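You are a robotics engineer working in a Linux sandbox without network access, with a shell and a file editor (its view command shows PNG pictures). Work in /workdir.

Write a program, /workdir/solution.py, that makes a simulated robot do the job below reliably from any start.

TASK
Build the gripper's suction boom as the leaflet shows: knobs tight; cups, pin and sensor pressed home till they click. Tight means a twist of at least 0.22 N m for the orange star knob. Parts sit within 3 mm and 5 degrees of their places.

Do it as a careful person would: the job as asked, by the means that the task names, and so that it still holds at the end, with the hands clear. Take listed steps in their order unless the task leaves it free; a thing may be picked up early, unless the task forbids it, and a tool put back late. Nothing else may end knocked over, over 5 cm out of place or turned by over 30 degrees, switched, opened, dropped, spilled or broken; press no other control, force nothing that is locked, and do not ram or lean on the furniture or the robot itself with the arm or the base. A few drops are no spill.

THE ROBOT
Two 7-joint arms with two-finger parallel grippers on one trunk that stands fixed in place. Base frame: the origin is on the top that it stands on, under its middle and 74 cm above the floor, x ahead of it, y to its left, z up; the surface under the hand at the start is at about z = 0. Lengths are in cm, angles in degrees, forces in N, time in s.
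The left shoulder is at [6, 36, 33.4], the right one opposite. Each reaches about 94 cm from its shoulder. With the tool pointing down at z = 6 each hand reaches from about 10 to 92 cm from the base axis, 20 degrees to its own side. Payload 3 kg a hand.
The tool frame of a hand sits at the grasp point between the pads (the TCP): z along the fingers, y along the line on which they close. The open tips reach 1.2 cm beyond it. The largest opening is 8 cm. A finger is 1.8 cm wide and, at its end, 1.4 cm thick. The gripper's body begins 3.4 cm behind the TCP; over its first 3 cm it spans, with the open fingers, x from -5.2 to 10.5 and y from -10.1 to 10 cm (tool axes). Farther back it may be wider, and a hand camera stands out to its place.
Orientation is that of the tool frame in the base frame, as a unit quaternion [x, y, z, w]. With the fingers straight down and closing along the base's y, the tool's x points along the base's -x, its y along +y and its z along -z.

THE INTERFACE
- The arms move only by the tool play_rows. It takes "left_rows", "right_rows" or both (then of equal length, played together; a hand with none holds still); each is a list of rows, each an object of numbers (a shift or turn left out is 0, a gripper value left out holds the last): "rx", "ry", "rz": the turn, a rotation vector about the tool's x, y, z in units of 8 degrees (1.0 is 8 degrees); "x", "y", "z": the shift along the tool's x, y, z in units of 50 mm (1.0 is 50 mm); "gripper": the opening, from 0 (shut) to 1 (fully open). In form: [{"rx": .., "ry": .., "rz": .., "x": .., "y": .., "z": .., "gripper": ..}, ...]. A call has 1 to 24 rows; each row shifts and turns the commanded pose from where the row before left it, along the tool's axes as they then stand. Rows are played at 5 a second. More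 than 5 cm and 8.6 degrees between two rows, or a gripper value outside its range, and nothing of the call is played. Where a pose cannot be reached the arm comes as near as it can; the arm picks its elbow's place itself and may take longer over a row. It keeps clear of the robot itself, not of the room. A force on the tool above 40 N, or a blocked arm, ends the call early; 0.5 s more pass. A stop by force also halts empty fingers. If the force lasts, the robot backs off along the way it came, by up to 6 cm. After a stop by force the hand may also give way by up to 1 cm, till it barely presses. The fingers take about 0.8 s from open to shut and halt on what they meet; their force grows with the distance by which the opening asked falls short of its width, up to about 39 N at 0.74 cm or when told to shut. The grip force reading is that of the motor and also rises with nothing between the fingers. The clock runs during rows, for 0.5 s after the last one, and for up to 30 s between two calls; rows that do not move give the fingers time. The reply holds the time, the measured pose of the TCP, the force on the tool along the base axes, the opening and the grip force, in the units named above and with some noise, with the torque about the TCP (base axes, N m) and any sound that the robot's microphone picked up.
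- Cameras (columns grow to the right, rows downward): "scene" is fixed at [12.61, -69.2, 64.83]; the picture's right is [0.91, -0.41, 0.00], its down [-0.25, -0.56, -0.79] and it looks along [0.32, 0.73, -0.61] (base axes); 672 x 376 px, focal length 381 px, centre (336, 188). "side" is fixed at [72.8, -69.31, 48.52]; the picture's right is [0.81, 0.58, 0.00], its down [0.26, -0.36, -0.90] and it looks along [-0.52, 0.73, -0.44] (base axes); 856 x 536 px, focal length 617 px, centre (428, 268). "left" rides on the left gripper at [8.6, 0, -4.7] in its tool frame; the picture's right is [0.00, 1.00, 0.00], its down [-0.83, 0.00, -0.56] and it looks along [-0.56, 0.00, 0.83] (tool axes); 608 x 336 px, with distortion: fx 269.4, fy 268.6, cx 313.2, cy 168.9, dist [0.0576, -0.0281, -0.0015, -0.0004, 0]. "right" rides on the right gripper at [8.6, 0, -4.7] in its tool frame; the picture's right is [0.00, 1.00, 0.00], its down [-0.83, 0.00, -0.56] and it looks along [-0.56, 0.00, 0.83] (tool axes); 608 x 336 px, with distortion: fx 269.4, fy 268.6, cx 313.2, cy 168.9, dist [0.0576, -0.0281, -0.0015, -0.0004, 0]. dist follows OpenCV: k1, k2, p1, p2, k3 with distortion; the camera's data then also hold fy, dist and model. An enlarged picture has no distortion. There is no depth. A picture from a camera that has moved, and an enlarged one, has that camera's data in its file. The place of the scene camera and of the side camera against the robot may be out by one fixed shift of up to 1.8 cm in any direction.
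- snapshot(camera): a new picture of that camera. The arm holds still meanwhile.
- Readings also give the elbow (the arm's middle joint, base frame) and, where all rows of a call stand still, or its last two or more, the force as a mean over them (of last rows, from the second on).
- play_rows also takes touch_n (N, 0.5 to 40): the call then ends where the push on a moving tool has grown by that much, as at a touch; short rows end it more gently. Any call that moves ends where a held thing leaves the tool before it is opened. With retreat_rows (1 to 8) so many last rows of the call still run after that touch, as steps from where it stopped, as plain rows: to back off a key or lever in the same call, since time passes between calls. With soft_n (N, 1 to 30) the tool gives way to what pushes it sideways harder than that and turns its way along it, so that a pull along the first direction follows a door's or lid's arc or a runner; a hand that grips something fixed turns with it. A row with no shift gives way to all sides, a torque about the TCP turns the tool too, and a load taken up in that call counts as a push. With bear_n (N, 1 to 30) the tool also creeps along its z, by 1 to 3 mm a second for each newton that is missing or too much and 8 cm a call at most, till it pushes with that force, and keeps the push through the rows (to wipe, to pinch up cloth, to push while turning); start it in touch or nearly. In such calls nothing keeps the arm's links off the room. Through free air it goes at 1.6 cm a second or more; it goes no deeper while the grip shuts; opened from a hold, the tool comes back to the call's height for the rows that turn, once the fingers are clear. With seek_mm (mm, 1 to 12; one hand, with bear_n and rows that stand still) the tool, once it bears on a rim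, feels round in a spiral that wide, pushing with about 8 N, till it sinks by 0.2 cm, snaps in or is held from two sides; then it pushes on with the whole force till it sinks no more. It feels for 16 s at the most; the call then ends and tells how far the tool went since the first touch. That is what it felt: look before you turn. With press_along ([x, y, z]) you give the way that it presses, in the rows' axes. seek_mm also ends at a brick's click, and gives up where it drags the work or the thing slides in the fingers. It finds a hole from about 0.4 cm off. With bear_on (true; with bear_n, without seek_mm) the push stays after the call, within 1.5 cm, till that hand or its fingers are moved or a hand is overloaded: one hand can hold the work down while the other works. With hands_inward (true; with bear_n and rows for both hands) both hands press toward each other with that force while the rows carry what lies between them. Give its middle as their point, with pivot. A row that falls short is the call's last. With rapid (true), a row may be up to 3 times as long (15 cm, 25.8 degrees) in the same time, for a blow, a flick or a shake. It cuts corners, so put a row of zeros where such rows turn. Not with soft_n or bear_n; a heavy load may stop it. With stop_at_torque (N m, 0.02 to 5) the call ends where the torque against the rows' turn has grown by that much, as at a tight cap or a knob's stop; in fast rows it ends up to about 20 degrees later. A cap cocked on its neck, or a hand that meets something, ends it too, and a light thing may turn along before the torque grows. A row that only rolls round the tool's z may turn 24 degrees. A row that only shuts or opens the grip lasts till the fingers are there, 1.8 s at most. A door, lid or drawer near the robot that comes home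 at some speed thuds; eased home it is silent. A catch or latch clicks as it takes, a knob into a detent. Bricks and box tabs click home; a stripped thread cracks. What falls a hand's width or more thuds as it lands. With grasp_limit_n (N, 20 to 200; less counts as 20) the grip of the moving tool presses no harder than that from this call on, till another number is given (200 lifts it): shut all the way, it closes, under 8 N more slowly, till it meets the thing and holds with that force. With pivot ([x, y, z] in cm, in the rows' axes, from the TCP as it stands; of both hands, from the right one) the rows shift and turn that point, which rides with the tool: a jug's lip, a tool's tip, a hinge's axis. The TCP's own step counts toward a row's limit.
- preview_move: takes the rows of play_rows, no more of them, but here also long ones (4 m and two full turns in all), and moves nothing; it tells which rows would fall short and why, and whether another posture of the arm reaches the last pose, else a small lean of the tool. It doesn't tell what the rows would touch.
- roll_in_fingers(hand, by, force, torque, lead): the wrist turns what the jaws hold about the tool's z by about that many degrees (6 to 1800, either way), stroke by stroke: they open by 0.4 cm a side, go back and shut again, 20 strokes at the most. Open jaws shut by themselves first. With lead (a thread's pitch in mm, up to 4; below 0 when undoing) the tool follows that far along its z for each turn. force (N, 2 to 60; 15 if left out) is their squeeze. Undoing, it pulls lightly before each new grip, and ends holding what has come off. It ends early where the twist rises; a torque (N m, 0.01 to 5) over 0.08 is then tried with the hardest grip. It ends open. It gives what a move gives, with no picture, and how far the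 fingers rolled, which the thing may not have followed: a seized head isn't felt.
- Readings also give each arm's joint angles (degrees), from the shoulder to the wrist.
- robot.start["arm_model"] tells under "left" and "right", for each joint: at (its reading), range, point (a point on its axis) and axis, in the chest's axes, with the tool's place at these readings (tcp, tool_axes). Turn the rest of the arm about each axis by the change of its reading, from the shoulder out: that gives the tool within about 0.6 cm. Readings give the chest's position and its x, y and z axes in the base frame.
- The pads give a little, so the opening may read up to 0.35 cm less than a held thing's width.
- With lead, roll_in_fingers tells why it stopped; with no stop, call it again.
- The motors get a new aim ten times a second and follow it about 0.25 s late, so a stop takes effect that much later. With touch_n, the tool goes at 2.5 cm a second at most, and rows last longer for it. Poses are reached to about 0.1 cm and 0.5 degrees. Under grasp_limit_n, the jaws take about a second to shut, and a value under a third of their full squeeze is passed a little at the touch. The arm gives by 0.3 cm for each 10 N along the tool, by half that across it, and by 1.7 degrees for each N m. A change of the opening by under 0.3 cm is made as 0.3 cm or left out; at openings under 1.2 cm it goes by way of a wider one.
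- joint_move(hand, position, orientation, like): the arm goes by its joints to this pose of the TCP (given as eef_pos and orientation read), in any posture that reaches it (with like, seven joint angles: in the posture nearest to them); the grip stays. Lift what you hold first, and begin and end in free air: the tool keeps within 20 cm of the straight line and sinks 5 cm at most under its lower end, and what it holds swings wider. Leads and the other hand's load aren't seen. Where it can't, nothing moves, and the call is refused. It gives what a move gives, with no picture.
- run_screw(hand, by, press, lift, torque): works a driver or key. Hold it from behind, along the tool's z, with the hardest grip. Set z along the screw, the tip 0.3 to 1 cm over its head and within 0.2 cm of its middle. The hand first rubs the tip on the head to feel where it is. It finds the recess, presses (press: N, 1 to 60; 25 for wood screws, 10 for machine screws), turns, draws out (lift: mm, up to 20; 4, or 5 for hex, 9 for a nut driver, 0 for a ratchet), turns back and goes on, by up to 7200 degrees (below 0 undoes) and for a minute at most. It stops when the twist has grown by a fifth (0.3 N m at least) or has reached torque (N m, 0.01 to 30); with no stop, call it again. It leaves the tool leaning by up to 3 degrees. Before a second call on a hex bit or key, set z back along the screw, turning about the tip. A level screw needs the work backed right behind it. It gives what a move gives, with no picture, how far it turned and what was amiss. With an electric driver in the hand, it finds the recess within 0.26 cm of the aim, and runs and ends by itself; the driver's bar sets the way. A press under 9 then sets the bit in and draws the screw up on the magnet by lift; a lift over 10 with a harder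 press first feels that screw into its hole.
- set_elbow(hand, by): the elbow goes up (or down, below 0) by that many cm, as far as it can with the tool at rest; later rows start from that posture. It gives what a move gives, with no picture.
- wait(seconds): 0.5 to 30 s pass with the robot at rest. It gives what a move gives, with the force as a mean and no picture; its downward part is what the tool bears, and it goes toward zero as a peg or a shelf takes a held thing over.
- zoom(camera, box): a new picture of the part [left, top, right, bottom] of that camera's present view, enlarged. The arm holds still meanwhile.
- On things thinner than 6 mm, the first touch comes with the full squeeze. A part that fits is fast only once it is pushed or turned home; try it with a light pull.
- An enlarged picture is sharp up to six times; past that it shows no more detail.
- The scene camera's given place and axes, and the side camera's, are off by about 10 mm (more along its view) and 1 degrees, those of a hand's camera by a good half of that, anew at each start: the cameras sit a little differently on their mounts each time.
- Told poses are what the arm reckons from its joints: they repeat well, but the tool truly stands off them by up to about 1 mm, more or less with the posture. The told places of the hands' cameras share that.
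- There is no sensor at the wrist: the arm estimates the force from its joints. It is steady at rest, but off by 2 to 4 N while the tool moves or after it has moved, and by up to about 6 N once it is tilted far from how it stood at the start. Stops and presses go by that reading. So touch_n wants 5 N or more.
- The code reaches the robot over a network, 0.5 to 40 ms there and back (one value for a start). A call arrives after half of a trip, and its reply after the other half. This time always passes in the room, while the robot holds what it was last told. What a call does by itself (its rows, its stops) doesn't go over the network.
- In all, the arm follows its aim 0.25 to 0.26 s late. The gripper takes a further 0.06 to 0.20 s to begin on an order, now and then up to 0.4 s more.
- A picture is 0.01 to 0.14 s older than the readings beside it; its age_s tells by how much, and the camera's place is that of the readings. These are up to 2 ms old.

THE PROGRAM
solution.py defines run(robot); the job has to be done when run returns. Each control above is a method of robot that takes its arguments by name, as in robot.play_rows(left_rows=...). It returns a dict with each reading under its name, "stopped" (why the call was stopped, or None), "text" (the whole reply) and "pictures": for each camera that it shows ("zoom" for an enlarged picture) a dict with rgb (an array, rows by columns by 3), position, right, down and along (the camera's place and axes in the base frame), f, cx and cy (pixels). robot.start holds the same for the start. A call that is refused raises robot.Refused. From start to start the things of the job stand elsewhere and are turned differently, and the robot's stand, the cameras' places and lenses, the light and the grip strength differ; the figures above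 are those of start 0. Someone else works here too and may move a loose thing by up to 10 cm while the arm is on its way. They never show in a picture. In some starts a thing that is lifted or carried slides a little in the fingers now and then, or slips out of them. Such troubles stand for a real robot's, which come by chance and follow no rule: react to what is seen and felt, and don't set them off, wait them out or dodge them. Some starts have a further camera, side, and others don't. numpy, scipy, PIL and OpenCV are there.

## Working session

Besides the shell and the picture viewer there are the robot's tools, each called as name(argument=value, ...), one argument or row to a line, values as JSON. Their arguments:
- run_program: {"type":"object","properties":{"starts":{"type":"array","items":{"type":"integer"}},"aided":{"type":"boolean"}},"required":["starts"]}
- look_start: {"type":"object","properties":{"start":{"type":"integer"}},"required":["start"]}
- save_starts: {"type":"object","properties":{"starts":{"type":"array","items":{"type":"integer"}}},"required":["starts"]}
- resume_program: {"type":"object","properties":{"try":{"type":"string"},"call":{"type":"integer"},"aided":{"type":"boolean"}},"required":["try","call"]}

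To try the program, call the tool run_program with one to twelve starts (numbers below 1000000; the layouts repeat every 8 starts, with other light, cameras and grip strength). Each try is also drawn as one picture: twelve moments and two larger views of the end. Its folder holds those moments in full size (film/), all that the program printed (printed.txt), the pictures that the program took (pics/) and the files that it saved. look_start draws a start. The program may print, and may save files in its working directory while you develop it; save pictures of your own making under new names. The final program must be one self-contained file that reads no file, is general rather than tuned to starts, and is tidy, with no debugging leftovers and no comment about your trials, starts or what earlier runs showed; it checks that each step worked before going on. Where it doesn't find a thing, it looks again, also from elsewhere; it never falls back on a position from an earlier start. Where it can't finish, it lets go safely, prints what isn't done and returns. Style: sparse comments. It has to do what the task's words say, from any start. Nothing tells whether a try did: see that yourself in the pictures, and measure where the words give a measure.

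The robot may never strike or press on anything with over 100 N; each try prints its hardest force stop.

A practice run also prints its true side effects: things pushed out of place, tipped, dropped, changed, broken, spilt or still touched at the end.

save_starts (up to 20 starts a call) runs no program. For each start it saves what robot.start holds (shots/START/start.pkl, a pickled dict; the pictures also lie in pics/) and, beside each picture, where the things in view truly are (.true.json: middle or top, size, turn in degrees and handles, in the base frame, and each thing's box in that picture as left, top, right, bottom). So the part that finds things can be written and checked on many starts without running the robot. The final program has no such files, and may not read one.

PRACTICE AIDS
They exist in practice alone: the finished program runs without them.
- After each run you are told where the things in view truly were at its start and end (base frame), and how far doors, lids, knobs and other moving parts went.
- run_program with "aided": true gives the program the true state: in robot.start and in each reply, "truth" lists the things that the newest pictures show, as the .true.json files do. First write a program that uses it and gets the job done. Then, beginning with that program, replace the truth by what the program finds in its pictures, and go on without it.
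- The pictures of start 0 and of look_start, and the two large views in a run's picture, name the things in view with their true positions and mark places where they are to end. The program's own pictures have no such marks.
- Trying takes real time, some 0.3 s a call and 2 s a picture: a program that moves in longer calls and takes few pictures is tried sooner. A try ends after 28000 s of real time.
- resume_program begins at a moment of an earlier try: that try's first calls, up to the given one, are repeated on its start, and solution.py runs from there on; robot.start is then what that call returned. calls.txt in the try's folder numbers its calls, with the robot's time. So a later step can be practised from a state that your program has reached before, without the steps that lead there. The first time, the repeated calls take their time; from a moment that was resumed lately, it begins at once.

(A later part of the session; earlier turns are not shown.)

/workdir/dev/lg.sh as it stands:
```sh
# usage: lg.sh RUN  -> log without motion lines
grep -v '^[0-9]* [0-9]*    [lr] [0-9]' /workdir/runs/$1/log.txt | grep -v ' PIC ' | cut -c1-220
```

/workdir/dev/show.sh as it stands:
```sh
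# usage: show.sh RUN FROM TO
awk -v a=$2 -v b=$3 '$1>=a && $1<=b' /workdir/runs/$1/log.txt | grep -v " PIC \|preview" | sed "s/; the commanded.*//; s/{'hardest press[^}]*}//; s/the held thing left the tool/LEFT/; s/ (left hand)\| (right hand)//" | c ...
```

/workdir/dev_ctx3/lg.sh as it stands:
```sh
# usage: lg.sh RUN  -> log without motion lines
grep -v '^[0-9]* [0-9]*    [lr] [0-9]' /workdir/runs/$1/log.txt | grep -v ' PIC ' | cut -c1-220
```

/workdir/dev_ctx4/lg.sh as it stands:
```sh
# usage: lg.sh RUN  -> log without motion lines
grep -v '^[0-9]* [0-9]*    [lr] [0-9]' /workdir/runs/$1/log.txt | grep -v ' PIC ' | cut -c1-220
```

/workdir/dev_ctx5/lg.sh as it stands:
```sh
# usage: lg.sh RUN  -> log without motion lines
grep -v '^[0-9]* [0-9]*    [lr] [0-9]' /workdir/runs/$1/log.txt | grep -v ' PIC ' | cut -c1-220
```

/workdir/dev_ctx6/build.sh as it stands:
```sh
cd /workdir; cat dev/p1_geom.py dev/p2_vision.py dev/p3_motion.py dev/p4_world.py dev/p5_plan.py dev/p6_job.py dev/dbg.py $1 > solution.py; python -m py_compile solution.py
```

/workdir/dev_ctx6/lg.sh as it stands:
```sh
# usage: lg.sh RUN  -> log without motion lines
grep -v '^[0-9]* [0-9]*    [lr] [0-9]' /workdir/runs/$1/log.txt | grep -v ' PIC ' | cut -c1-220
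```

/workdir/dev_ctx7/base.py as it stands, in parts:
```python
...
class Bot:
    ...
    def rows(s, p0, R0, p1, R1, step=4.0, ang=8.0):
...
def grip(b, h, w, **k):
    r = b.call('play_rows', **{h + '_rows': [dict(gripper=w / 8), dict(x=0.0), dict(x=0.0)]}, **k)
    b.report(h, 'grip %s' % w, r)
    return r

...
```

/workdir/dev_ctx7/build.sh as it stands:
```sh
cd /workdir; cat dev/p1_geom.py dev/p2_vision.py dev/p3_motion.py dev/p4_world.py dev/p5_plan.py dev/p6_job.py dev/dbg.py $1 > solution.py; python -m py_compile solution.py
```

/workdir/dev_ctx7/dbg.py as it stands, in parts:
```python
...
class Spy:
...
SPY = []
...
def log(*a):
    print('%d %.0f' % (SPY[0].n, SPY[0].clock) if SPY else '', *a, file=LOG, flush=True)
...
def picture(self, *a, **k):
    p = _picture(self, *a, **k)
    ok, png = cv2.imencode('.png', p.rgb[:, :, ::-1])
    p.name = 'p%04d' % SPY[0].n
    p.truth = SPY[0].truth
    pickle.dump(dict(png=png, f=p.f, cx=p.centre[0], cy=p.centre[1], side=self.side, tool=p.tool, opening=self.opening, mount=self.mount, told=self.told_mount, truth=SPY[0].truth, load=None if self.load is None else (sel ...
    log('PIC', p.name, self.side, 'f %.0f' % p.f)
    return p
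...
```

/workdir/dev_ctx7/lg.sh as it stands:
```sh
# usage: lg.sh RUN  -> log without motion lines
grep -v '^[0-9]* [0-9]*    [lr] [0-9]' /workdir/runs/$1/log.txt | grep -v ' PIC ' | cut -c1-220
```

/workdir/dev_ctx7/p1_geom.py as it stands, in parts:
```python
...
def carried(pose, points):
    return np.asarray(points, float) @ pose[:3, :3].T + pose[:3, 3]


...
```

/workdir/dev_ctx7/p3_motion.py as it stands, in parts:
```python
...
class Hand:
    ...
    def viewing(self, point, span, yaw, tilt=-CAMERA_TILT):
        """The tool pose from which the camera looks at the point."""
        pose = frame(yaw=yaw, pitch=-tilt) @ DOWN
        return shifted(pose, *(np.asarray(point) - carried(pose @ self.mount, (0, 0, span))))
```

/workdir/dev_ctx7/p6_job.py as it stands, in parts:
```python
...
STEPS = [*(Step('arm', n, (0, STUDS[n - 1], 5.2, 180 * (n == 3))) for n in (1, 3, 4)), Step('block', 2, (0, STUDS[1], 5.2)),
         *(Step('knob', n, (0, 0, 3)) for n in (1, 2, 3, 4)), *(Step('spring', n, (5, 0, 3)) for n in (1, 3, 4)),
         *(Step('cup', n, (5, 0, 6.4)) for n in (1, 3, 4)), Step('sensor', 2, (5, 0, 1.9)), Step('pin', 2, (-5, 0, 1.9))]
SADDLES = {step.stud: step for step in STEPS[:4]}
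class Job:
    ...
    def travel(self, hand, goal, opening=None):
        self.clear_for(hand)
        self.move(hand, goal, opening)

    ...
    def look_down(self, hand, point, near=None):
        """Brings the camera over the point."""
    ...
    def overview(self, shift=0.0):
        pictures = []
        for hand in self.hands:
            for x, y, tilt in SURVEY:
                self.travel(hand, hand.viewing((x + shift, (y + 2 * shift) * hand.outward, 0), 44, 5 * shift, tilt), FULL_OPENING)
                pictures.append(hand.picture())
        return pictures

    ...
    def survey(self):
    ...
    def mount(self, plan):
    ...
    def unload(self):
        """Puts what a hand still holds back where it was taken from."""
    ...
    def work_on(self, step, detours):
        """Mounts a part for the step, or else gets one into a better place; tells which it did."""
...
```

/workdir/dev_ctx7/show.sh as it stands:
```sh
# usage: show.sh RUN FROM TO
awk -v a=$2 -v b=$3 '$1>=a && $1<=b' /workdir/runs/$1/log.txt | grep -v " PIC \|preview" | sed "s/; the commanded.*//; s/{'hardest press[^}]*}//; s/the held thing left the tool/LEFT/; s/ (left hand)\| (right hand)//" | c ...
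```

```bash
cd /workdir && cat > dev/x8.py <<'EOF'

# drop harness: lets go 1..7 s after a lift
class Drop:
    due = None; rng = None; chance = {}; count = 0
_getattr = Spy.__getattr__
def _ga(s, name):
    f = _getattr(s, name)
    if name != 'play_rows': return f
    def g(**k):
        side = 'left' if 'left_rows' in k else 'right'; rows = k[side + '_rows']
        if any(r.get('gripper', 0) > 0 for r in rows): Drop.due = None
        if Drop.due is None or 'touch_n' in k or 'bear_n' in k: return f(**k)
        n = max(0, int(Drop.due / 0.2))
        if n >= len(rows):
            Drop.due -= 0.2 * len(rows) + 0.7; return f(**k)
        Drop.due = None; rows = [dict(r) for r in rows[:n + 1]]
        rows[-1]['gripper'] = min(1, s.op[side] / 8 + 0.12); Drop.count += 1
        f(**{side + '_rows': rows + [{}]}); r = dict(f(**{side + '_rows': [{'gripper': 0}, {}]}))
        log('FORCED DROP', r[side + '_eef_pos']); r['stopped'] = 'the held thing left the tool'
        return r
    return g
Spy.__getattr__ = _ga
_note = Job.note_hold
def note_hold(self, plan):
    _note(self, plan); SPY[0].op = {plan.hand.side: plan.hand.opening}
    if Drop.rng is None: Drop.rng = np.random.default_rng(int(abs(self.hands[0].told_mount[0, 3] + self.hands[0].mount[0, 3]) * 1e4))
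    if Drop.rng.random() < Drop.chance(plan.part.kind): Drop.due = Drop.rng.uniform(0.8, 6.5)
Job.note_hold = note_hold
EOF
cat > dev/x9.py <<'EOF'
Drop.chance = staticmethod(lambda kind: float(STATS[0]))
STATS = [0]
def _build(self):
    self.survey(); W = self.world; self.search = lambda: None; self.missing = lambda: []
    for step in STEPS:
        STATS[0] = step not in SADDLES.values()
        n = Drop.count
        for k in range(4):
            try:
                self.unload()
                if self.work_on(step, k): break
            except Trouble as e:
                log('TROUBLE', e); self.measured = None
                if Drop.count > n:
                    h = self.busy[0]; h.load = None; h.grip(8)
                    try: self.look_down(h, np.r_[h.aim[:2, 3], 8]); log('AFTER', step.kind, h.picture().name)
                    except Trouble: pass
                    break
            except Exception as e: log('EXC', repr(e)); break
        if not STATS[0] and step not in self.mounted: break
    log('OVERVIEW'); self.overview(0); log('SIDES')
    for hand in self.hands:
        for v in (5, 17):
            for yaw, tilt in ((0, -75), (180, 10), (180, -75), (0, 10)):
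                try: self.travel(hand, hand.viewing(carried(W.boom.pose, (0, v * hand.outward, 1)), 26, yaw, tilt)); log('SIDE', yaw, tilt, hand.picture().name)
                except Trouble as e: log('x', e)
Job.build = _build
EOF
sh dev/lg.sh 032_start23 | grep -n "40\|force" | head; sh dev/show.sh 032_start23 270 300 210 | grep -v truth | tail -22; sed -n 1,5p start0/pics/000_left.json
```

```text
3:50 63 CAL right 68.29029074099736 [0.14 0.02 0.81] [0.19 0.35 0.47] [29.97  2.95  0.    0.02  0.  ]
18:75 97 arm [  62.62   -1.95    0.   -140.58    0.  ] 0.62 [  0.06   0.54 127.14] True
47:199 272 LAST [0.02 0.02] [ 0.27  0.57 40.02]
63:252 340 FALLEN p0252 h 7.8 {'name': 'tall locating pin', 'centre': [43.8, -1.7, 0.9], 'size': [2.0, 2.0, 10.1], 'yaw': 165.0, 'tilt': 93, 'foot_top_z': [-0.7, 2.4]}
92:394 470 x the left hand was stopped: stopped in row 14 (left hand): the force on the tool passed its limit at 40 N (the readings are from after the stop); the commanded pose is now the measured one
93:401 470   preview left hand would fall short: row 1, 2 (row 1: the arm would meet the robot's body; short by 1.6 cm and 2.0 degrees; no clear posture reaches the last pose from here)
94:409 470   preview left hand would fall short: row 2, 3 (row 2: the arm would meet the robot's body; short by 3.1 cm and 9.0 degrees; no clear posture reaches the last pose from here; it do
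99:440 470   preview left hand would fall short: row 2 (row 2: the arm would meet the robot's body; short by 2.3 cm and 2.0 degrees; no clear posture reaches the last pose from here; it does 
159:1296 610 PLAN knob right mount 6.31 Grasp(u=0, z=2.3, width=3.32, spin=140, tilt=12, skew=0, stroke=180, cost=2.533333333333333, use='mount', roll=0) [0. 0. 1.] [29.98  2.94 16.   54.98  0.  ]
199:1863 724 NOTE arm [-0.02 -0.02 -0.  ] [ 0.37  0.99 40.56]
270 362    r 17  [46.0, 12.96, 6.83] yaw 93 lean 45 F [1.0, -1.2, -0.1] Tz -0.09 op 4.03 32.6 E [20 -8 42] sw 11  
271 363    r 3  [46.0, 12.95, 6.82] yaw 93 lean 45 F [1.1, -1.2, 0.3] Tz -0.09 op 6.34 0.0 E [20 -8 42] sw 10  
272 366    r 11  [46.0, 12.95, 6.82] yaw 93 lean 45 F [1.0, -1.2, 0.3] Tz -0.09 op 6.34 0.1 E [20 -8 42] sw 10  
273 367    r 3  [46.07, 12.93, 11.84] yaw 93 lean 45 F [0.8, 0.1, 0.4] Tz -0.13 op 8.0 0.0 E [20 -9 45] sw 10  
275 370    r 12  [43.04, 16.24, 21.13] yaw 135 lean 34 F [3.0, -0.7, 0.5] Tz -0.15 op 8.0 0.0 E [ 15 -15  57] sw 3  
278 371    r 4  [42.65, 16.42, 15.21] yaw 135 lean 34 F [2.3, -0.1, 1.6] Tz -0.16 op 8.0 0.1 E [ 16 -13  55] sw 3  
279 371 FALLEN p0279 h 4.3 {'name': 'blue bellows cup', 'centre': [45.6, 13.1, 2.1], 'size': [5.0, 5.0, 4.1], 'yaw': -65.0, 'tilt': 0, 'foot_top_z': [0.0, 4.1]}
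281 377    r 24  [48.39, 12.73, 15.19] yaw 14 lean 22 F [1.7, 0.1, 0.1] Tz 0.13 op 8.0 0.2 E [ 22 -16  53] sw 9  
282 379    r 8  [49.85, 11.7, 15.17] yaw -15 lean 34 F [0.3, -0.1, 0.9] Tz 0.08 op 8.0 0.0 E [ 25 -17  52] sw 9  
283 379 FALLEN p0283 h 4.3 {'name': 'blue bellows cup', 'centre': [45.6, 13.1, 2.1], 'size': [5.0, 5.0, 4.1], 'yaw': -65.0, 'tilt': 0, 'foot_top_z': [0.0, 4.1]}
286 382    r 14  [46.97, -24.98, 15.38] yaw 30 lean 34 F [0.9, -0.1, 0.2] Tz -0.02 op 8.0 0.1 E [ 20 -28  62] sw 7  
288 382 EXAMINE cup [ 42.98 -26.94   0.8    0.     0.  ] -> [ 42.96 -27.01   0.8    0.     0.  ] [ 0.75  0.99 17.64]
289 382 PLAN cup right mount 0.09 Grasp(u=0, z=2.5, width=4.1, spin=30, tilt=0, skew=0, stroke=0, cost=0, use='mount', roll=0) [0. 0. 1.] [29.98  2.94 16.   74.98  0.  ]
291 385    r 8  [42.97, -26.94, 9.32] yaw 30 lean 0 F [1.9, 0.5, 0.9] Tz 0.09 op 6.3 0.0 E [ 16 -32  64] sw 2  
292 385 LAST [0.02 0.01] [ 0.51  0.99 46.8 ]
293 387    r 1  [42.98, -26.94, 9.32] yaw 30 lean 0 F [1.9, 0.5, 1.0] Tz 0.11 op 6.3 0.1 E [ 16 -32  64] sw 2  
294 390    r 13 {'touch_n': 8} [42.99, -27.03, 3.28] yaw 30 lean 0 F [1.6, -0.3, 0.5] Tz 0.09 op 6.3 0.0 E [ 22 -29  61] sw 6  
295 391    r 2  [42.99, -27.01, 3.29] yaw 30 lean 0 F [1.6, -0.2, 0.7] Tz 0.11 op 6.3 0.0 E [ 22 -29  61] sw 6  
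296 393    r 3 {'grasp_limit_n': 200} [42.98, -27.01, 3.29] yaw 30 lean 0 F [1.4, -0.2, 0.8] Tz 0.06 op 4.0 32.1 E [ 22 -29  61] sw 6  
297 393 NOTE cup [0.09 0.01 0.  ] [ 0.29  0.89 57.24]
298 394    r 5  [42.96, -26.99, 4.72] yaw 30 lean 0 F [1.7, 0.0, 0.4] Tz -0.08 op 4.03 32.1 E [ 20 -29  62] sw 6  
299 396    r 4  [42.94, -26.97, 9.27] yaw 30 lean 0 F [1.2, 0.1, 0.2] Tz -0.11 op 4.03 31.4 E [ 16 -32  64] sw 2  
{"position": [36.65, 26.26, 42.12], "right": [0.0, 1.0, 0.0002], "down": [0.8266, -0.0001, 0.5627], "along": [0.5627, 0.0001, -0.8266], "f": 269.4, "cx": 313.2, "cy": 168.9, "fy": 268.6, "dist": [0.0576, -0.0281, -0.0015, -0.0004, 0], "model": "radial", "age_s": 0.026}
```

```bash
cd /workdir && sh dev/show.sh 032_start23 386 394 210 | grep -v truth | tail -6; sh dev/lg.sh 032_start23 | sed -n 95,130p | cut -c1-200; cat dev/x8.py dev/x9.py > tmp/x.py; sh dev/build.sh tmp/x.py
```

```text
393 466    l 24  [27.4, -26.29, 11.05] yaw -67 lean 27 F [-0.3, 1.6, 1.2] Tz 0.2 op 3.58 32.0 E [12  7 48] sw -24  
394 470    l 14  [22.19, -26.91, 6.47] yaw -26 lean 43 F [-1.9, 2.4, 2.6] Tz 0.33 op 3.58 32.0 E [13  5 41] sw -23 stopped in row 14: the force on the tool passed its limit at 40 N (the readings are from after 
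394 470 x the left hand was stopped: stopped in row 14: the force on the tool passed its limit at 40 N (the readings are from after the stop)
411 470   preview left hand would fall short: row 1, 2, 3 (row 1: the arm would meet the robot's body; short by 1.0 cm and 1.0 degrees; no clear posture reaches the last pose from here)
423 470   preview left hand would fall short: row 2, 3, 4, 5 (row 2: the arm would meet the robot's body; short by 4.2 cm and 8.0 degrees; no clear posture reaches the last pose from here)
425 470   preview left hand would fall short: row 2, 3, 4, 5 (row 2: the arm would meet the robot's body; short by 3.3 cm and 2.0 degrees; no clear posture reaches the last pose from here)
426 470   preview left hand would fall short: row 3, 4 (row 3: the arm would meet the other arm; short by 2.5 cm and 4.0 degrees; no clear posture reaches the last pose from here)
440 470   preview left hand would fall short: row 2 (row 2: the arm would meet the robot's body; short by 2.3 cm and 2.0 degrees; no clear posture reaches the last pose from here; it does 
454 470   preview left hand would fall short: row 3, 4, 5 (row 3: the arm would meet the robot's body; short by 4.3 cm and 7.0 degrees; no clear posture reaches the last pose from here; it
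461 470 NO ROUTE 0 d0461.pkl
461 470 x no free way for the left hand
480 470   preview left hand would fall short: row 10 (row 10: the arm is stretched; short by 0.3 cm and 2.0 degrees; no clear posture reaches the last pose from here; it does with the tool
481 470   preview left hand would fall short: row 10 (row 10: the arm is stretched; short by 0.3 cm and 2.0 degrees; no clear posture reaches the last pose from here; it does with the tool
486 479 NO ROUTE 0 d0486.pkl
486 479 NO ROUTE 0 d0486.pkl
486 479 NO ROUTE 0 d0486.pkl
486 479 NO ROUTE 0 d0486.pkl
486 479 NO ROUTE 0 d0486.pkl
486 479 NO ROUTE 0 d0486.pkl
492 484 FALLEN p0492 h 7.2 {'name': 'red locator block', 'centre': [22.9, -27.5, 1.8], 'size': [3.6, 12.8, 3.0], 'yaw': 30.0, 'tilt': 90, 'foot_top_z': [0.0, 3.6]}
495 486 FALLEN p0495 h 7.2 {'name': 'red locator block', 'centre': [22.9, -27.5, 1.8], 'size': [3.6, 12.8, 3.0], 'yaw': 30.0, 'tilt': 90, 'foot_top_z': [0.0, 3.6]}
504 502 EXAMINE knob [42.17 22.68  0.   37.66  0.  ] -> [42.12 22.69  0.   37.47  0.  ] [ 0.68  1.   10.95]
504 502     truth err [-0.08 -0.01  0.  ] yaw -0.5 tilt 0 vs 0.0
505 502 PLAN knob right mount 0.97 Grasp(u=0, z=2.3, width=2.97, spin=120, tilt=0, skew=0, stroke=180, cost=0.0, use='mount', roll=0) [0. 0. 1.] [29.98  2.94 16.   74.98  0.  ]
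508 506 LAST [0.07 0.03] [ 0.63  1.   15.6 ]
508 506     truth err [-0.01  0.02  0.  ] yaw 0.1 tilt 0 vs 0.0
513 512     truth err [-0.01  0.01  0.  ] yaw -0.1 tilt 0 vs 0.0
513 512 NOTE knob [ 0.05 -0.06  0.  ] [ 0.38  0.87 14.25]
513 512     truth err [ 0.03 -0.05  0.  ] yaw -0.3 tilt 0 vs 0.0
596 516 NO ROUTE 0 d0596.pkl
596 516 x no free way for the right hand
677 516 NO ROUTE 0 d0677.pkl
677 516 x no free way for the right hand
760 516 NO ROUTE 0 d0760.pkl
760 516 x no free way for the right hand
844 516 NO ROUTE 0 d0844.pkl
844 516 x no free way for the right hand
925 516 NO ROUTE 0 d0925.pkl
925 516 x no free way for the right hand
```

run_program(
  starts=[8,9,10,11,12,13,14,15],
  aided=true,
)

```text
start 8: the program ran to its end; ended at 977 s after 1379 calls; force stops 1, the hardest at 50 N; side effects: none; picture: runs/033_start8/film.png
truly, at the start (base frame, cm): black cup arm middle [29.6, 30.5, 3.7], turned -88.0 degrees; yellow stem spring middle [41.3, 29.7, 1.7], turned -90.0 degrees; black cup arm middle [29.9, 38.3, 3.7], turned -87.0 degrees; yellow stem spring middle [40.6, 36.2, 1.7], turned -73.0 degrees; black cup arm middle [40.3, 50.4, 3.7], turned -60.0 degrees; yellow stem spring middle [44.6, 39.7, 1.7], turned -78.0 degrees; red locator block middle [26.0, -28.3, 1.5], turned -91.0 degrees; blue bellows cup middle [43.0, -19.0, 2.9], turned -90.0 degrees; blue bellows cup middle [43.0, -27.0, 2.9], turned -90.0 degrees; blue bellows cup middle [43.0, -35.0, 2.9], turned -90.0 degrees; tall locating pin middle [26.0, -37.0, 5.6], turned -90.0 degrees; orange-tipped sensor middle [32.0, -37.0, 4.6], turned -90.0 degrees; orange star knob middle [45.7, 20.9, 1.2], turned -68.0 degrees; orange star knob middle [38.1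, -1.1, 1.2], turned -70.0 degrees; orange star knob middle [38.9, 16.4, 1.2], turned -90.0 degrees; orange star knob middle [47.0, 9.4, 1.2], turned -112.0 degrees
truly, at the end (base frame, cm): black cup arm middle [32.4, -13.5, 8.8], turned -90.0 degrees; yellow stem spring middle [43.5, 29.6, 1.0], turned -93.0 degrees; black cup arm middle [27.7, -2.5, 8.9], turned 90.0 degrees; yellow stem spring middle [40.7, 36.2, 1.7], turned -69.0 degrees; black cup arm middle [32.4, 19.5, 8.8], turned -90.0 degrees; yellow stem spring middle [35.2, 19.6, 9.7], turned -148.0 degrees; red locator block middle [30.0, 8.5, 6.7], turned -90.0 degrees; blue bellows cup middle [35.4, -13.5, 13.5], turned -28.0 degrees; blue bellows cup middle [37.3, -11.9, 1.9], turned 49.0 degrees; blue bellows cup middle [49.1, -10.5, 2.1], turned -43.0 degrees; tall locating pin middle [26.0, -36.9, 5.6], turned -86.0 degrees; orange-tipped sensor middle [38.3, -26.8, 1.0], turned -18.0 degrees; orange star knob middle [69.9, 46.8, 1.2], turned 34.0 degrees; orange star knob middle [39.3, -0.6, 1.6], turned -98.0 degrees; orange star knob middle [41.9, 18.5, 1.2], turned -89.0 degrees; orange star knob middle [35.7, 8.2, 1.6], turned -100.0 degrees
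done

start 9: the program ran to its end; ended at 891 s after 1526 calls; force stops 0; side effects: none; picture: runs/033_start9/film.png
truly, at the start (base frame, cm): black cup arm middle [26.8, 48.5, 3.7], turned -79.0 degrees; yellow stem spring middle [35.2, 40.4, 1.7], turned -66.0 degrees; black cup arm middle [12.0, 51.4, 3.7], turned -98.0 degrees; yellow stem spring middle [35.3, 46.1, 1.7], turned -71.0 degrees; black cup arm middle [20.0, 60.3, 3.7], turned -61.0 degrees; yellow stem spring middle [35.6, 60.7, 1.7], turned -94.0 degrees; red locator block middle [24.0, -10.5, 1.5], turned -114.0 degrees; blue bellows cup middle [38.0, -4.0, 2.9], turned -90.0 degrees; blue bellows cup middle [38.0, -12.0, 2.9], turned -90.0 degrees; blue bellows cup middle [38.0, -20.0, 2.9], turned -90.0 degrees; tall locating pin middle [21.0, -22.0, 5.6], turned -90.0 degrees; orange-tipped sensor middle [27.0, -22.0, 4.6], turned -90.0 degrees; orange star knob middle [39.1, 33.3, 1.2], turned -100.0 degrees; orange star knob middle [29.1, 15.1, 1.2], turned -127.0 degrees; orange star knob middle [32.4, 31.9, 1.2], turned -70.0 degrees; orange star knob middle [32.4, 5.8, 1.2], turned -121.0 degrees
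truly, at the end (base frame, cm): 
done

start 10: the program ran to its end; ended at 1017 s after 1439 calls; force stops 1, the hardest at 107 N; side effects: none; picture: runs/033_start10/film.png
truly, at the start (base frame, cm): black cup arm middle [29.2, 33.1, 3.7], turned -96.0 degrees; yellow stem spring middle [50.0, 24.2, 1.7], turned -117.0 degrees; black cup arm middle [24.5, 40.8, 3.7], turned -93.0 degrees; yellow stem spring middle [48.2, 33.0, 1.7], turned -63.0 degrees; black cup arm middle [34.3, 49.0, 3.7], turned -103.0 degrees; yellow stem spring middle [47.5, 42.1, 1.7], turned -62.0 degrees; red locator block middle [28.7, -28.5, 1.5], turned -85.0 degrees; blue bellows cup middle [43.0, -19.0, 2.9], turned -90.0 degrees; blue bellows cup middle [43.0, -27.0, 2.9], turned -90.0 degrees; blue bellows cup middle [43.0, -35.0, 2.9], turned -90.0 degrees; tall locating pin middle [26.0, -37.0, 5.6], turned -90.0 degrees; orange-tipped sensor middle [32.0, -37.0, 4.6], turned -90.0 degrees; orange star knob middle [36.7, 9.4, 1.2], turned -123.0 degrees; orange star knob middle [44.0, 12.4, 1.2], turned -106.0 degrees; orange star knob middle [38.8, 0.7, 1.2], turned -110.0 degrees; orange star knob middle [36.6, -7.3, 1.2], turned -126.0 degrees
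truly, at the end (base frame, cm): black cup arm middle [32.4, -13.6, 8.9], turned -90.0 degrees; yellow stem spring middle [41.6, 8.2, 1.0], turned -62.0 degrees; black cup arm middle [27.7, -2.5, 8.9], turned 90.0 degrees; yellow stem spring middle [45.3, 32.5, 1.0], turned -81.0 degrees; black cup arm middle [32.3, 19.4, 8.9], turned -90.0 degrees; yellow stem spring middle [50.8, 21.3, 1.0], turned -73.0 degrees; red locator block middle [30.0, 8.6, 6.7], turned -90.0 degrees; blue bellows cup middle [35.0, -7.7, 2.1], turned 83.0 degrees; blue bellows cup middle [40.9, -26.1, 2.2], turned -104.0 degrees; blue bellows cup middle [46.7, -6.7, 2.1], turned -70.0 degrees; tall locating pin middle [26.9, -30.1, 0.9], turned -54.0 degrees; orange-tipped sensor middle [38.9, -15.4, 1.0], turned -27.0 degrees; orange star knob middle [40.1, 18.8, 1.6], turned -25.0 degrees; orange star knob middle [45.9, 13.4, 1.2], turned -7.0 degrees; orange star knob middle [38.8, 0.7, 1.2], turned -113.0 degrees; orange star knob middle [42.4, -5.3, 1.4], turned -128.0 degrees
done

start 11: the program ran to its end; ended at 421 s after 1060 calls; force stops 1, the hardest at 42 N; side effects: none; picture: runs/033_start11/film.png
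truly, at the start (base frame, cm): black cup arm middle [30.4, 40.5, 3.7], turned -93.0 degrees; yellow stem spring middle [46.1, 37.7, 1.7], turned -50.0 degrees; black cup arm middle [25.5, 50.2, 3.7], turned -94.0 degrees; yellow stem spring middle [34.1, 46.9, 1.7], turned -63.0 degrees; black cup arm middle [31.4, 58.1, 3.7], turned -64.0 degrees; yellow stem spring middle [40.6, 54.6, 1.7], turned -107.0 degrees; red locator block middle [15.3, -15.1, 1.5], turned -105.0 degrees; blue bellows cup middle [43.0, -9.0, 2.9], turned -90.0 degrees; blue bellows cup middle [43.0, -17.0, 2.9], turned -90.0 degrees; blue bellows cup middle [43.0, -25.0, 2.9], turned -90.0 degrees; tall locating pin middle [26.0, -27.0, 5.6], turned -90.0 degrees; orange-tipped sensor middle [32.0, -27.0, 4.6], turned -90.0 degrees; orange star knob middle [35.3, 24.3, 1.2], turned -90.0 degrees; orange star knob middle [42.5, 26.4, 1.2], turned -52.0 degrees; orange star knob middle [45.8, 20.2, 1.2], turned -69.0 degrees; orange star knob middle [46.4, 10.3, 1.2], turned -108.0 degrees
truly, at the end (base frame, cm): black cup arm middle [27.7, 7.5, 8.9], turned 90.0 degrees; yellow stem spring middle [46.1, 37.7, 1.7], turned -50.0 degrees; black cup arm middle [32.3, 29.5, 8.9], turned -90.0 degrees; yellow stem spring middle [34.1, 46.9, 1.7], turned -63.0 degrees; black cup arm middle [33.1, 59.0, 3.7], turned -96.0 degrees; yellow stem spring middle [40.6, 54.6, 1.7], turned -107.0 degrees; red locator block middle [15.3, -15.1, 1.5], turned -105.0 degrees; blue bellows cup middle [43.0, -9.0, 2.9], turned -90.0 degrees; blue bellows cup middle [43.0, -17.0, 2.9], turned -90.0 degrees; blue bellows cup middle [43.0, -25.0, 2.9], turned -90.0 degrees; tall locating pin middle [26.0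, -27.0, 5.6], turned -90.0 degrees; orange-tipped sensor middle [32.0, -27.0, 4.6], turned -90.0 degrees; orange star knob middle [35.3, 24.3, 1.2], turned -90.0 degrees; orange star knob middle [42.5, 26.4, 1.2], turned -52.0 degrees; orange star knob middle [45.8, 20.2, 1.2], turned -69.0 degrees; orange star knob middle [46.4, 10.3, 1.2], turned -108.0 degrees
done

start 12: the program ran to its end; ended at 870 s after 1292 calls; force stops 0; side effects: none; picture: runs/033_start12/film.png
truly, at the start (base frame, cm): black cup arm middle [25.9, 38.2, 3.7], turned -96.0 degrees; yellow stem spring middle [42.8, 29.1, 1.7], turned -74.0 degrees; black cup arm middle [29.2, 44.0, 3.7], turned -90.0 degrees; yellow stem spring middle [35.6, 35.2, 1.7], turned -80.0 degrees; black cup arm middle [19.2, 49.9, 3.7], turned -97.0 degrees; yellow stem spring middle [40.9, 38.5, 1.7], turned -127.0 degrees; red locator block middle [26.1, -22.2, 1.5], turned -111.0 degrees; blue bellows cup middle [43.0, -14.0, 2.9], turned -90.0 degrees; blue bellows cup middle [43.0, -22.0, 2.9], turned -90.0 degrees; blue bellows cup middle [43.0, -30.0, 2.9], turned -90.0 degrees; tall locating pin middle [26.0, -32.0, 5.6], turned -90.0 degrees; orange-tipped sensor middle [32.0, -32.0, 4.6], turned -90.0 degrees; orange star knob middle [38.1, 16.6, 1.2], turned -110.0 degrees; orange star knob middle [38.8, 5.2, 1.2], turned -73.0 degrees; orange star knob middle [41.2, 22.8, 1.2], turned -118.0 degrees; orange star knob middle [33.9, -1.9, 1.2], turned -117.0 degrees
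truly, at the end (base frame, cm): black cup arm middle [27.7, 2.6, 8.9], turned 90.0 degrees; yellow stem spring middle [37.8, 14.0, 1.7], turned 147.0 degrees; black cup arm middle [32.4, 24.5, 8.8], turned -90.0 degrees; yellow stem spring middle [29.3, 38.0, 1.0], turned -29.0 degrees; black cup arm middle [32.3, -8.5, 8.9], turned -90.0 degrees; yellow stem spring middle [35.2, 24.5, 9.7], turned -145.0 degrees; red locator block middle [30.0, 13.5, 6.7], turned -90.0 degrees; blue bellows cup middle [63.8, -8.8, 2.3], turned 13.0 degrees; blue bellows cup middle [43.0, -21.9, 2.9], turned -106.0 degrees; blue bellows cup middle [40.7, -28.3, 2.2], turned -107.0 degrees; tall locating pin middle [38.4, 0.3, 0.8], turned 12.0 degrees; orange-tipped sensor middle [34.4, -17.7, 1.0], turned -33.0 degrees; orange star knob middle [41.5, 13.4, 1.6], turned -103.0 degrees; orange star knob middle [39.5, 3.0, 1.4], turned -169.0 degrees; orange star knob middle [43.9, 8.1, 1.2], turned -169.0 degrees; orange star knob middle [30.3, 0.2, 1.2], turned -71.0 degrees
done

start 13: the program ran to its end; ended at 385 s after 232 calls; force stops 0; side effects: none; picture: runs/033_start13/film.png
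truly, at the start (base frame, cm): black cup arm middle [17.7, 21.8, 3.7], turned -59.0 degrees; yellow stem spring middle [39.2, 21.0, 1.7], turned -70.0 degrees; black cup arm middle [30.6, 22.5, 3.7], turned -90.0 degrees; yellow stem spring middle [45.6, 18.6, 1.7], turned -88.0 degrees; black cup arm middle [35.7, 40.3, 3.7], turned -96.0 degrees; yellow stem spring middle [32.1, 34.8, 1.7], turned -59.0 degrees; red locator block middle [28.1, -38.5, 1.5], turned -96.0 degrees; blue bellows cup middle [43.0, -29.0, 2.9], turned -90.0 degrees; blue bellows cup middle [43.0, -37.0, 2.9], turned -90.0 degrees; blue bellows cup middle [43.0, -45.0, 2.9], turned -90.0 degrees; tall locating pin middle [26.0, -47.0, 5.6], turned -90.0 degrees; orange-tipped sensor middle [32.0, -47.0, 4.6], turned -90.0 degrees; orange star knob middle [41.5, 12.4, 1.2], turned -113.0 degrees; orange star knob middle [37.1, -4.5, 1.2], turned -93.0 degrees; orange star knob middle [43.2, 2.2, 1.2], turned -56.0 degrees; orange star knob middle [43.5, -9.4, 1.2], turned -110.0 degrees
truly, at the end (base frame, cm): black cup arm middle [32.3, -23.6, 8.9], turned -90.0 degrees; yellow stem spring middle [39.2, 21.0, 1.7], turned -70.0 degrees; black cup arm middle [27.7, -12.5, 8.9], turned 90.0 degrees; yellow stem spring middle [45.6, 18.6, 1.7], turned -88.0 degrees; black cup arm middle [32.3, 9.5, 8.9], turned -90.0 degrees; yellow stem spring middle [32.1, 34.8, 1.7], turned -59.0 degrees; red locator block middle [30.5, -36.9, 1.5], turned -96.0 degrees; blue bellows cup middle [43.0, -29.0, 2.9], turned -90.0 degrees; blue bellows cup middle [43.0, -37.0, 2.9], turned -90.0 degrees; blue bellows cup middle [43.0, -45.0, 2.9], turned -90.0 degrees; tall locating pin middle [26.0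, -47.0, 5.6], turned -90.0 degrees; orange-tipped sensor middle [32.0, -47.0, 4.6], turned -90.0 degrees; orange star knob middle [41.5, 12.4, 1.2], turned -113.0 degrees; orange star knob middle [37.1, -4.5, 1.2], turned -93.0 degrees; orange star knob middle [43.2, 2.2, 1.2], turned -56.0 degrees; orange star knob middle [43.5, -9.4, 1.2], turned -110.0 degrees
failed: Trouble('the left hand was stopped: stopped in row 13 (left hand): the arm was blocked (forearm on something outside); the commanded pose is now the measured one')

start 14: the program ran to its end; ended at 464 s after 440 calls; force stops 2, the hardest at 40 N; side effects: none; picture: runs/033_start14/film.png
truly, at the start (base frame, cm): black cup arm middle [17.4, 19.3, 3.7], turned -123.0 degrees; yellow stem spring middle [43.0, 18.6, 1.7], turned -92.0 degrees; black cup arm middle [30.5, 23.6, 3.7], turned -68.0 degrees; yellow stem spring middle [46.7, 27.1, 1.7], turned -101.0 degrees; black cup arm middle [31.8, 34.4, 3.7], turned -79.0 degrees; yellow stem spring middle [51.8, 28.9, 1.7], turned -115.0 degrees; red locator block middle [32.3, -33.4, 1.5], turned -88.0 degrees; blue bellows cup middle [43.0, -29.0, 2.9], turned -90.0 degrees; blue bellows cup middle [43.0, -37.0, 2.9], turned -90.0 degrees; blue bellows cup middle [43.0, -45.0, 2.9], turned -90.0 degrees; tall locating pin middle [26.0, -47.0, 5.6], turned -90.0 degrees; orange-tipped sensor middle [32.0, -47.0, 4.6], turned -90.0 degrees; orange star knob middle [34.1, -3.4, 1.2], turned -84.0 degrees; orange star knob middle [42.3, 6.7, 1.2], turned -87.0 degrees; orange star knob middle [39.9, -6.1, 1.2], turned -92.0 degrees; orange star knob middle [45.7, -5.9, 1.2], turned -115.0 degrees
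truly, at the end (base frame, cm): black cup arm middle [32.3, -23.5, 8.9], turned -90.0 degrees; yellow stem spring middle [43.0, 18.6, 1.7], turned -92.0 degrees; black cup arm middle [32.3, 9.5, 8.9], turned -90.0 degrees; yellow stem spring middle [46.7, 27.1, 1.7], turned -101.0 degrees; black cup arm middle [27.7, -12.6, 8.9], turned 90.0 degrees; yellow stem spring middle [51.8, 28.9, 1.7], turned -115.0 degrees; red locator block middle [33.9, -37.3, 1.5], turned -88.0 degrees; blue bellows cup middle [43.0, -29.0, 2.9], turned -90.0 degrees; blue bellows cup middle [43.0, -37.0, 2.9], turned -90.0 degrees; blue bellows cup middle [43.0, -45.0, 2.9], turned -90.0 degrees; tall locating pin middle [26.0, -47.0, 5.6], turned -90.0 degrees; orange-tipped sensor middle [32.0, -47.0, 4.6], turned -90.0 degrees; orange star knob middle [34.1, -3.4, 1.2], turned -84.0 degrees; orange star knob middle [42.3, 6.7, 1.2], turned -87.0 degrees; orange star knob middle [39.9, -6.1, 1.2], turned -92.0 degrees; orange star knob middle [45.7, -5.9, 1.2], turned -115.0 degrees
failed: Trouble('no free way for the left hand')

start 15: the program ran to its end; ended at 816 s after 1274 calls; force stops 0; side effects: none; picture: runs/033_start15/film.png
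truly, at the start (base frame, cm): black cup arm middle [21.7, 30.0, 3.7], turned -91.0 degrees; yellow stem spring middle [38.8, 27.3, 1.7], turned -87.0 degrees; black cup arm middle [25.1, 39.1, 3.7], turned -93.0 degrees; yellow stem spring middle [49.7, 36.0, 1.7], turned -117.0 degrees; black cup arm middle [31.6, 46.8, 3.7], turned -64.0 degrees; yellow stem spring middle [47.1, 30.5, 1.7], turned -76.0 degrees; red locator block middle [28.5, -27.2, 1.5], turned -68.0 degrees; blue bellows cup middle [43.0, -19.0, 2.9], turned -90.0 degrees; blue bellows cup middle [43.0, -27.0, 2.9], turned -90.0 degrees; blue bellows cup middle [43.0, -35.0, 2.9], turned -90.0 degrees; tall locating pin middle [26.0, -37.0, 5.6], turned -90.0 degrees; orange-tipped sensor middle [32.0, -37.0, 4.6], turned -90.0 degrees; orange star knob middle [42.2, 22.7, 1.2], turned -82.0 degrees; orange star knob middle [33.6, 14.2, 1.2], turned -71.0 degrees; orange star knob middle [36.4, 7.8, 1.2], turned -97.0 degrees; orange star knob middle [36.8, -7.4, 1.2], turned -116.0 degrees
truly, at the end (base frame, cm): black cup arm middle [32.3, -13.5, 8.9], turned -90.0 degrees; yellow stem spring middle [34.6, 9.3, 1.0], turned 46.0 degrees; black cup arm middle [27.7, -2.6, 8.9], turned 90.0 degrees; yellow stem spring middle [49.7, 36.0, 1.7], turned -117.0 degrees; black cup arm middle [32.4, 19.5, 8.8], turned -90.0 degrees; yellow stem spring middle [35.2, 19.6, 9.7], turned -95.0 degrees; red locator block middle [30.0, 8.5, 6.7], turned -90.0 degrees; blue bellows cup middle [60.9, -8.7, 2.1], turned -64.0 degrees; blue bellows cup middle [41.0, -28.1, 2.2], turned -70.0 degrees; blue bellows cup middle [48.6, -24.7, 1.8], turned -74.0 degrees; tall locating pin middle [26.0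, -37.0, 5.6], turned -56.0 degrees; orange-tipped sensor middle [34.6, -10.1, 1.0], turned 136.0 degrees; orange star knob middle [42.4, 23.4, 1.2], turned -82.0 degrees; orange star knob middle [33.5, 14.3, 1.2], turned -71.0 degrees; orange star knob middle [41.9, 6.7, 1.4], turned -158.0 degrees; orange star knob middle [39.0, -5.8, 1.2], turned -167.0 degrees
done
```

```bash
cd /workdir && for s in 8 10 11 13 14; do echo "=== $s"; grep -h "passed its limit\|blocked" runs/033_start$s/log.txt | grep -v TROUBLE | sed 's/; the commanded.*//; s/(the readings.*//' | cut -c1-230; done; for s in 9 11 13 14; do echo "=== $s"; sh dev/lg.sh 033_start$s | grep "TROUBLE\|PLAN\|EXC\| x " | sed 's/np.float64//g; s/Grasp//' | cut -c1-170 | head -14 | tail -11; done
```

```text
=== 8
559 772    r 22  [40.5, -16.11, 17.0] yaw 63 lean 34 F [0.1, 1.3, 0.8] Tz 0.22 op 7.98 0.1 E [ 18 -31  64] sw -6 stopped in row 13 (right hand): the force on the tool passed its limit at 50 N 
717 877    l 15  [43.58, 8.46, 22.8] yaw -0 lean 73 F [0.8, 0.0, 2.0] Tz -0.02 op 8.0 0.1 E [28 23 54] sw -6 stopped in row 10 (left hand): the arm was blocked (hand on something outside) {'the left wrist leant on something, up to
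717 877 x the left hand was stopped: stopped in row 10 (left hand): the arm was blocked (hand on something outside)
818 893    l 24  [19.4, 7.41, 15.87] yaw 177 lean 67 F [-0.6, -0.5, 1.6] Tz -0.24 op 8.0 0.1 E [ 3 33 66] sw -4 stopped in row 14 (left hand): the arm was blocked (arm near the robot's body) {'hardest press of base, trunk or arm s
818 893 x the left hand was stopped: stopped in row 14 (left hand): the arm was blocked (arm near the robot's body)
=== 10
911 944    l 24  [46.11, 25.94, 18.17] yaw 11 lean 78 F [-0.3, 3.1, -1.7] Tz 0.12 op 7.95 0.0 E [30 22 50] sw -31 stopped in row 21 (left hand): the force on the tool passed its limit at 107 N 
911 944 x the left hand was stopped: stopped in row 21 (left hand): the force on the tool passed its limit at 107 N 
1310 996    r 17  [44.57, -14.41, 13.99] yaw -0 lean 75 F [0.2, 0.7, 2.3] Tz -0.25 op 7.95 0.0 E [ 32 -25  50] sw 4 stopped in row 16 (right hand): the arm was blocked {'the right wrist leant on something, up to 10 N': ''}
1310 996 x the right hand was stopped: stopped in row 16 (right hand): the arm was blocked
=== 11
100 147    l 4  [35.15, 29.46, 12.77] yaw -0 lean 11 F [-0.1, 0.8, 2.2] Tz 0.2 op 0.71 43.9 E [ 7 36 66] sw 1 stopped in row 4 (left hand): the force on the tool passed its limit at 42 N 
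615 355    l 17  [44.89, 30.06, 15.86] yaw 11 lean 54 F [-0.3, 0.8, 0.1] Tz 0.13 op 7.98 0.1 E [24 14 49] sw -50 stopped in row 14 (left hand): the arm was blocked {'the left wrist leant on something, up to 16 N': ''}
615 355 x the left hand was stopped: stopped in row 14 (left hand): the arm was blocked
952 395    r 24  [42.88, -2.68, 16.58] yaw 4 lean 68 F [-2.2, 0.4, 0.3] Tz -0.03 op 7.99 0.0 E [ 26 -15  49] sw 22 stopped in row 24 (right hand): the arm was blocked {'the right wrist leant on something, up to 12 N': ''}
952 395 x the right hand was stopped: stopped in row 24 (right hand): the arm was blocked
=== 13
191 297    l 10  [40.84, 29.35, 54.38] yaw 0 lean 0 F [0.0, -0.4, 0.8] Tz -0.02 op 2.61 0.1 E [-2 47 63] sw 19 stopped in row 5 (left hand): the arm was blocked (forearm on something outside) {'the left forearm leant on something,
193 306    l 5  [40.66, 29.61, 54.75] yaw 0 lean 0 F [0.2, -0.8, 1.3] Tz -0.03 op 2.61 0.1 E [-3 46 63] sw 16 stopped in row 2 (left hand): the arm was blocked (forearm on something outside) {'the left forearm leant on something, 
195 316    l 5  [38.08, 33.41, 58.91] yaw -0 lean 0 F [1.8, 0.3, -0.6] Tz 0.01 op 2.61 0.1 E [-5 45 63] sw 17 stopped in row 4 (left hand): the arm was blocked {'the left forearm leant on something, up to 25 N': '', 'hardest press
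232 385    l 16  [37.69, 29.24, 55.05] yaw 0 lean 9 F [-0.1, 1.2, 0.3] Tz 0.03 op 7.99 0.1 E [-3 45 63] sw 16 stopped in row 13 (left hand): the arm was blocked (forearm on something outside) {'the left forearm leant on something,
<run_path>.Trouble: the left hand was stopped: stopped in row 13 (left hand): the arm was blocked (forearm on something outside)
=== 14
189 303    r 10 {'bear_n': 9, 'bear_on': True} [33.99, -32.98, 4.5] yaw -58 lean 24 F [-2.2, -0.6, 0.1] Tz -0.17 op 0.0 0.0 E [ 18 -32  63] sw 9 stopped in row 3 (right hand): the force on the tool passed its limit at 40 N 
190 304    r 24 {'bear_n': 9, 'bear_on': True} [34.08, -33.27, 4.5] yaw -58 lean 24 F [-3.1, 0.1, -1.1] Tz -0.08 op 0.0 0.1 E [ 18 -32  63] sw 9 stopped in row 6 (right hand): the force on the tool passed its limit at 40 N 
352 452    l 24  [37.01, 34.71, 59.73] yaw -8 lean 1 F [1.7, -0.5, 1.8] Tz 0.14 op 7.99 0.1 E [-5 45 63] sw 18 stopped in row 3 (left hand): the arm was blocked (forearm on something outside) {'the left forearm leant on something,
352 452 x the left hand was stopped: stopped in row 3 (left hand): the arm was blocked (forearm on something outside)
439 464    l 17  [45.09, 9.96, 11.41] yaw -0 lean 75 F [2.8, -5.6, 0.6] Tz -0.66 op 7.99 0.0 E [35 28 47] sw 12 stopped in row 17 (left hand): the arm was blocked {'the left wrist leant on something, up to 45 N': '', 'hardest pres
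439 464 x the left hand was stopped: stopped in row 17 (left hand): the arm was blocked
=== 9
270 257 PLAN arm left mount 2.31 (u=5, z=5.0, width=1.2, spin=0, tilt=-45, skew=0, stroke=0, cost=0, use='mount', roll=0) [ 0.7  -0.1   0.71] [25.    1.45  5.2  -0.03  0.
297 307 PLAN block left stage 10.18 (u=0, z=3.0, width=0, spin=270, tilt=-24, skew=0, stroke=0, cost=3.0, use='drag', roll=0) [0. 0. 1.] [ 16.72  -7.31   0.   -23.68   0.
325 366 PLAN block right mount 4.1 (u=(-1.7), z=3.2, width=3.6, spin=180, tilt=0, skew=0, stroke=0, cost=(0.2125), use='mount', roll=0) [0. 0. 1.] [25.03 23.5   5.2  -0.0
393 426 PLAN knob left stage 12.75 (u=0, z=2.3, width=3.18, spin=10, tilt=-12, skew=0, stroke=0, cost=0.6666666666666666, use='carry', roll=0) [0. 0. 1.] [ 43.04  49.99  
406 447 TROUBLE the left hand was stopped: the held thing left the tool
419 468 PLAN knob right stage 14.78 (u=0, z=2.3, width=2.97, spin=300, tilt=-45, skew=0, stroke=0, cost=0.0, use='carry', roll=0) [ 0.7  -0.09  0.71] [  15.01  -14.      
430 482 TROUBLE the right hand was stopped: the held thing left the tool
445 504 PLAN knob left stage 12.7 (u=0, z=2.8, width=3.32, spin=-20, tilt=-45, skew=0, stroke=0, cost=1.8333333333333333, use='carry', roll=0) [ 0.66 -0.25  0.71] [ 35.03
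458 519 TROUBLE the left hand was stopped: the held thing left the tool
462 523 TROUBLE no hand can get at the part
462 523 TROUBLE no hand can get at the part
=== 11
145 204 PLAN arm left mount 0.65 (u=5, z=5.0, width=1.2, spin=0, tilt=12, skew=0, stroke=0, cost=0, use='mount', roll=0) [0. 0. 1.] [  30.      7.5     5.2  -179.99    0.
155 218 TROUBLE the left hand was stopped: stopped in row 4 (left hand): the held thing left the tool; the commanded pose is now the measured one
162 222 PLAN arm left stage 3.58 (u=5, z=5.0, width=1.2, spin=45, tilt=-12, skew=0, stroke=0, cost=0, use='carry', roll=0) [0. 0. 1.] [22. 53.  0. 30.  0.]
194 260 PLAN arm left mount 2.65 (u=5, z=5.0, width=1.2, spin=0, tilt=0, skew=0, stroke=0, cost=0, use='mount', roll=0) [0. 0. 1.] [  30.01    7.51    5.2  -179.99    0. 
216 296 TROUBLE no hand can get at the part
216 296 TROUBLE no hand can get at the part
216 296 TROUBLE no hand can get at the part
216 296 TROUBLE no hand can get at the part
333 335 x no free way for the left hand
429 343 x no free way for the left hand
520 343 x no free way for the left hand
=== 13
84 129 PLAN arm left mount 0.27 (u=5, z=5.0, width=1.2, spin=0, tilt=0, skew=0, stroke=0, cost=0, use='mount', roll=0) [0. 0. 1.] [29.98  9.5   5.2  -0.01  0.  ]
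113 168 PLAN arm left mount 1.23 (u=5, z=5.0, width=1.2, spin=0, tilt=0, skew=0, stroke=0, cost=0, use='mount', roll=0) [0. 0. 1.] [ 30.01 -12.47   5.2  179.99   0.  ]
140 208 PLAN arm left stage 4.8 (u=5, z=5.0, width=1.2, spin=255, tilt=-35, skew=0, stroke=0, cost=0, use='carry', roll=0) [ 0.15 -0.55  0.82] [ 46.01  33.02   0.   -60. 
167 248 PLAN arm left mount 0.24 (u=5, z=5.0, width=1.2, spin=0, tilt=0, skew=0, stroke=0, cost=0, use='mount', roll=0) [0. 0. 1.] [ 30.   -23.5    5.2   -0.01   0.  ]
191 297 TROUBLE the left hand was stopped: stopped in row 5 (left hand): the arm was blocked (forearm on something outside); the commanded pose is now the measured one
193 306 TROUBLE the left hand was stopped: stopped in row 2 (left hand): the arm was blocked (forearm on something outside); the commanded pose is now the measured one
195 316 TROUBLE the left hand was stopped: stopped in row 4 (left hand): the arm was blocked; the commanded pose is now the measured one
204 330 PLAN block right stage 15.89 (u=1.9, z=3.0, width=0, spin=315, tilt=-12, skew=0, stroke=0, cost=3.475, use='drag', roll=-14) [0. 0. 1.] [ 30.56 -36.75   0.    -6.
=== 14
183 290 PLAN block right stage 13.15 (u=1.9, z=3.0, width=0, spin=300, tilt=-24, skew=0, stroke=0, cost=3.475, use='drag', roll=0) [0. 0. 1.] [ 33.26 -37.81   0.     2.17
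201 316 PLAN block right stage 14.38 (u=1.9, z=3.0, width=0, spin=300, tilt=-24, skew=0, stroke=0, cost=3.475, use='drag', roll=14) [0. 0. 1.] [ 33.08 -36.48   0.     1.9
221 363 TROUBLE no hand can get at the part
227 382 PLAN block right stage 8.73 (u=1.9, z=3.0, width=0, spin=300, tilt=-12, skew=0, stroke=0, cost=3.475, use='drag', roll=0) [0. 0. 1.] [ 33.9  -37.42   0.     1.57 
350 449 x no free way for the left hand
352 452 x the left hand was stopped: stopped in row 3 (left hand): the arm was blocked (forearm on something outside); the commanded pose is now the measured one
433 452 x no free way for the left hand
439 464 x the left hand was stopped: stopped in row 17 (left hand): the arm was blocked; the commanded pose is now the measured one
439 464 x no free way for the left hand
440 464 x no free way for the left hand
440 464 x no free way for the left hand
```

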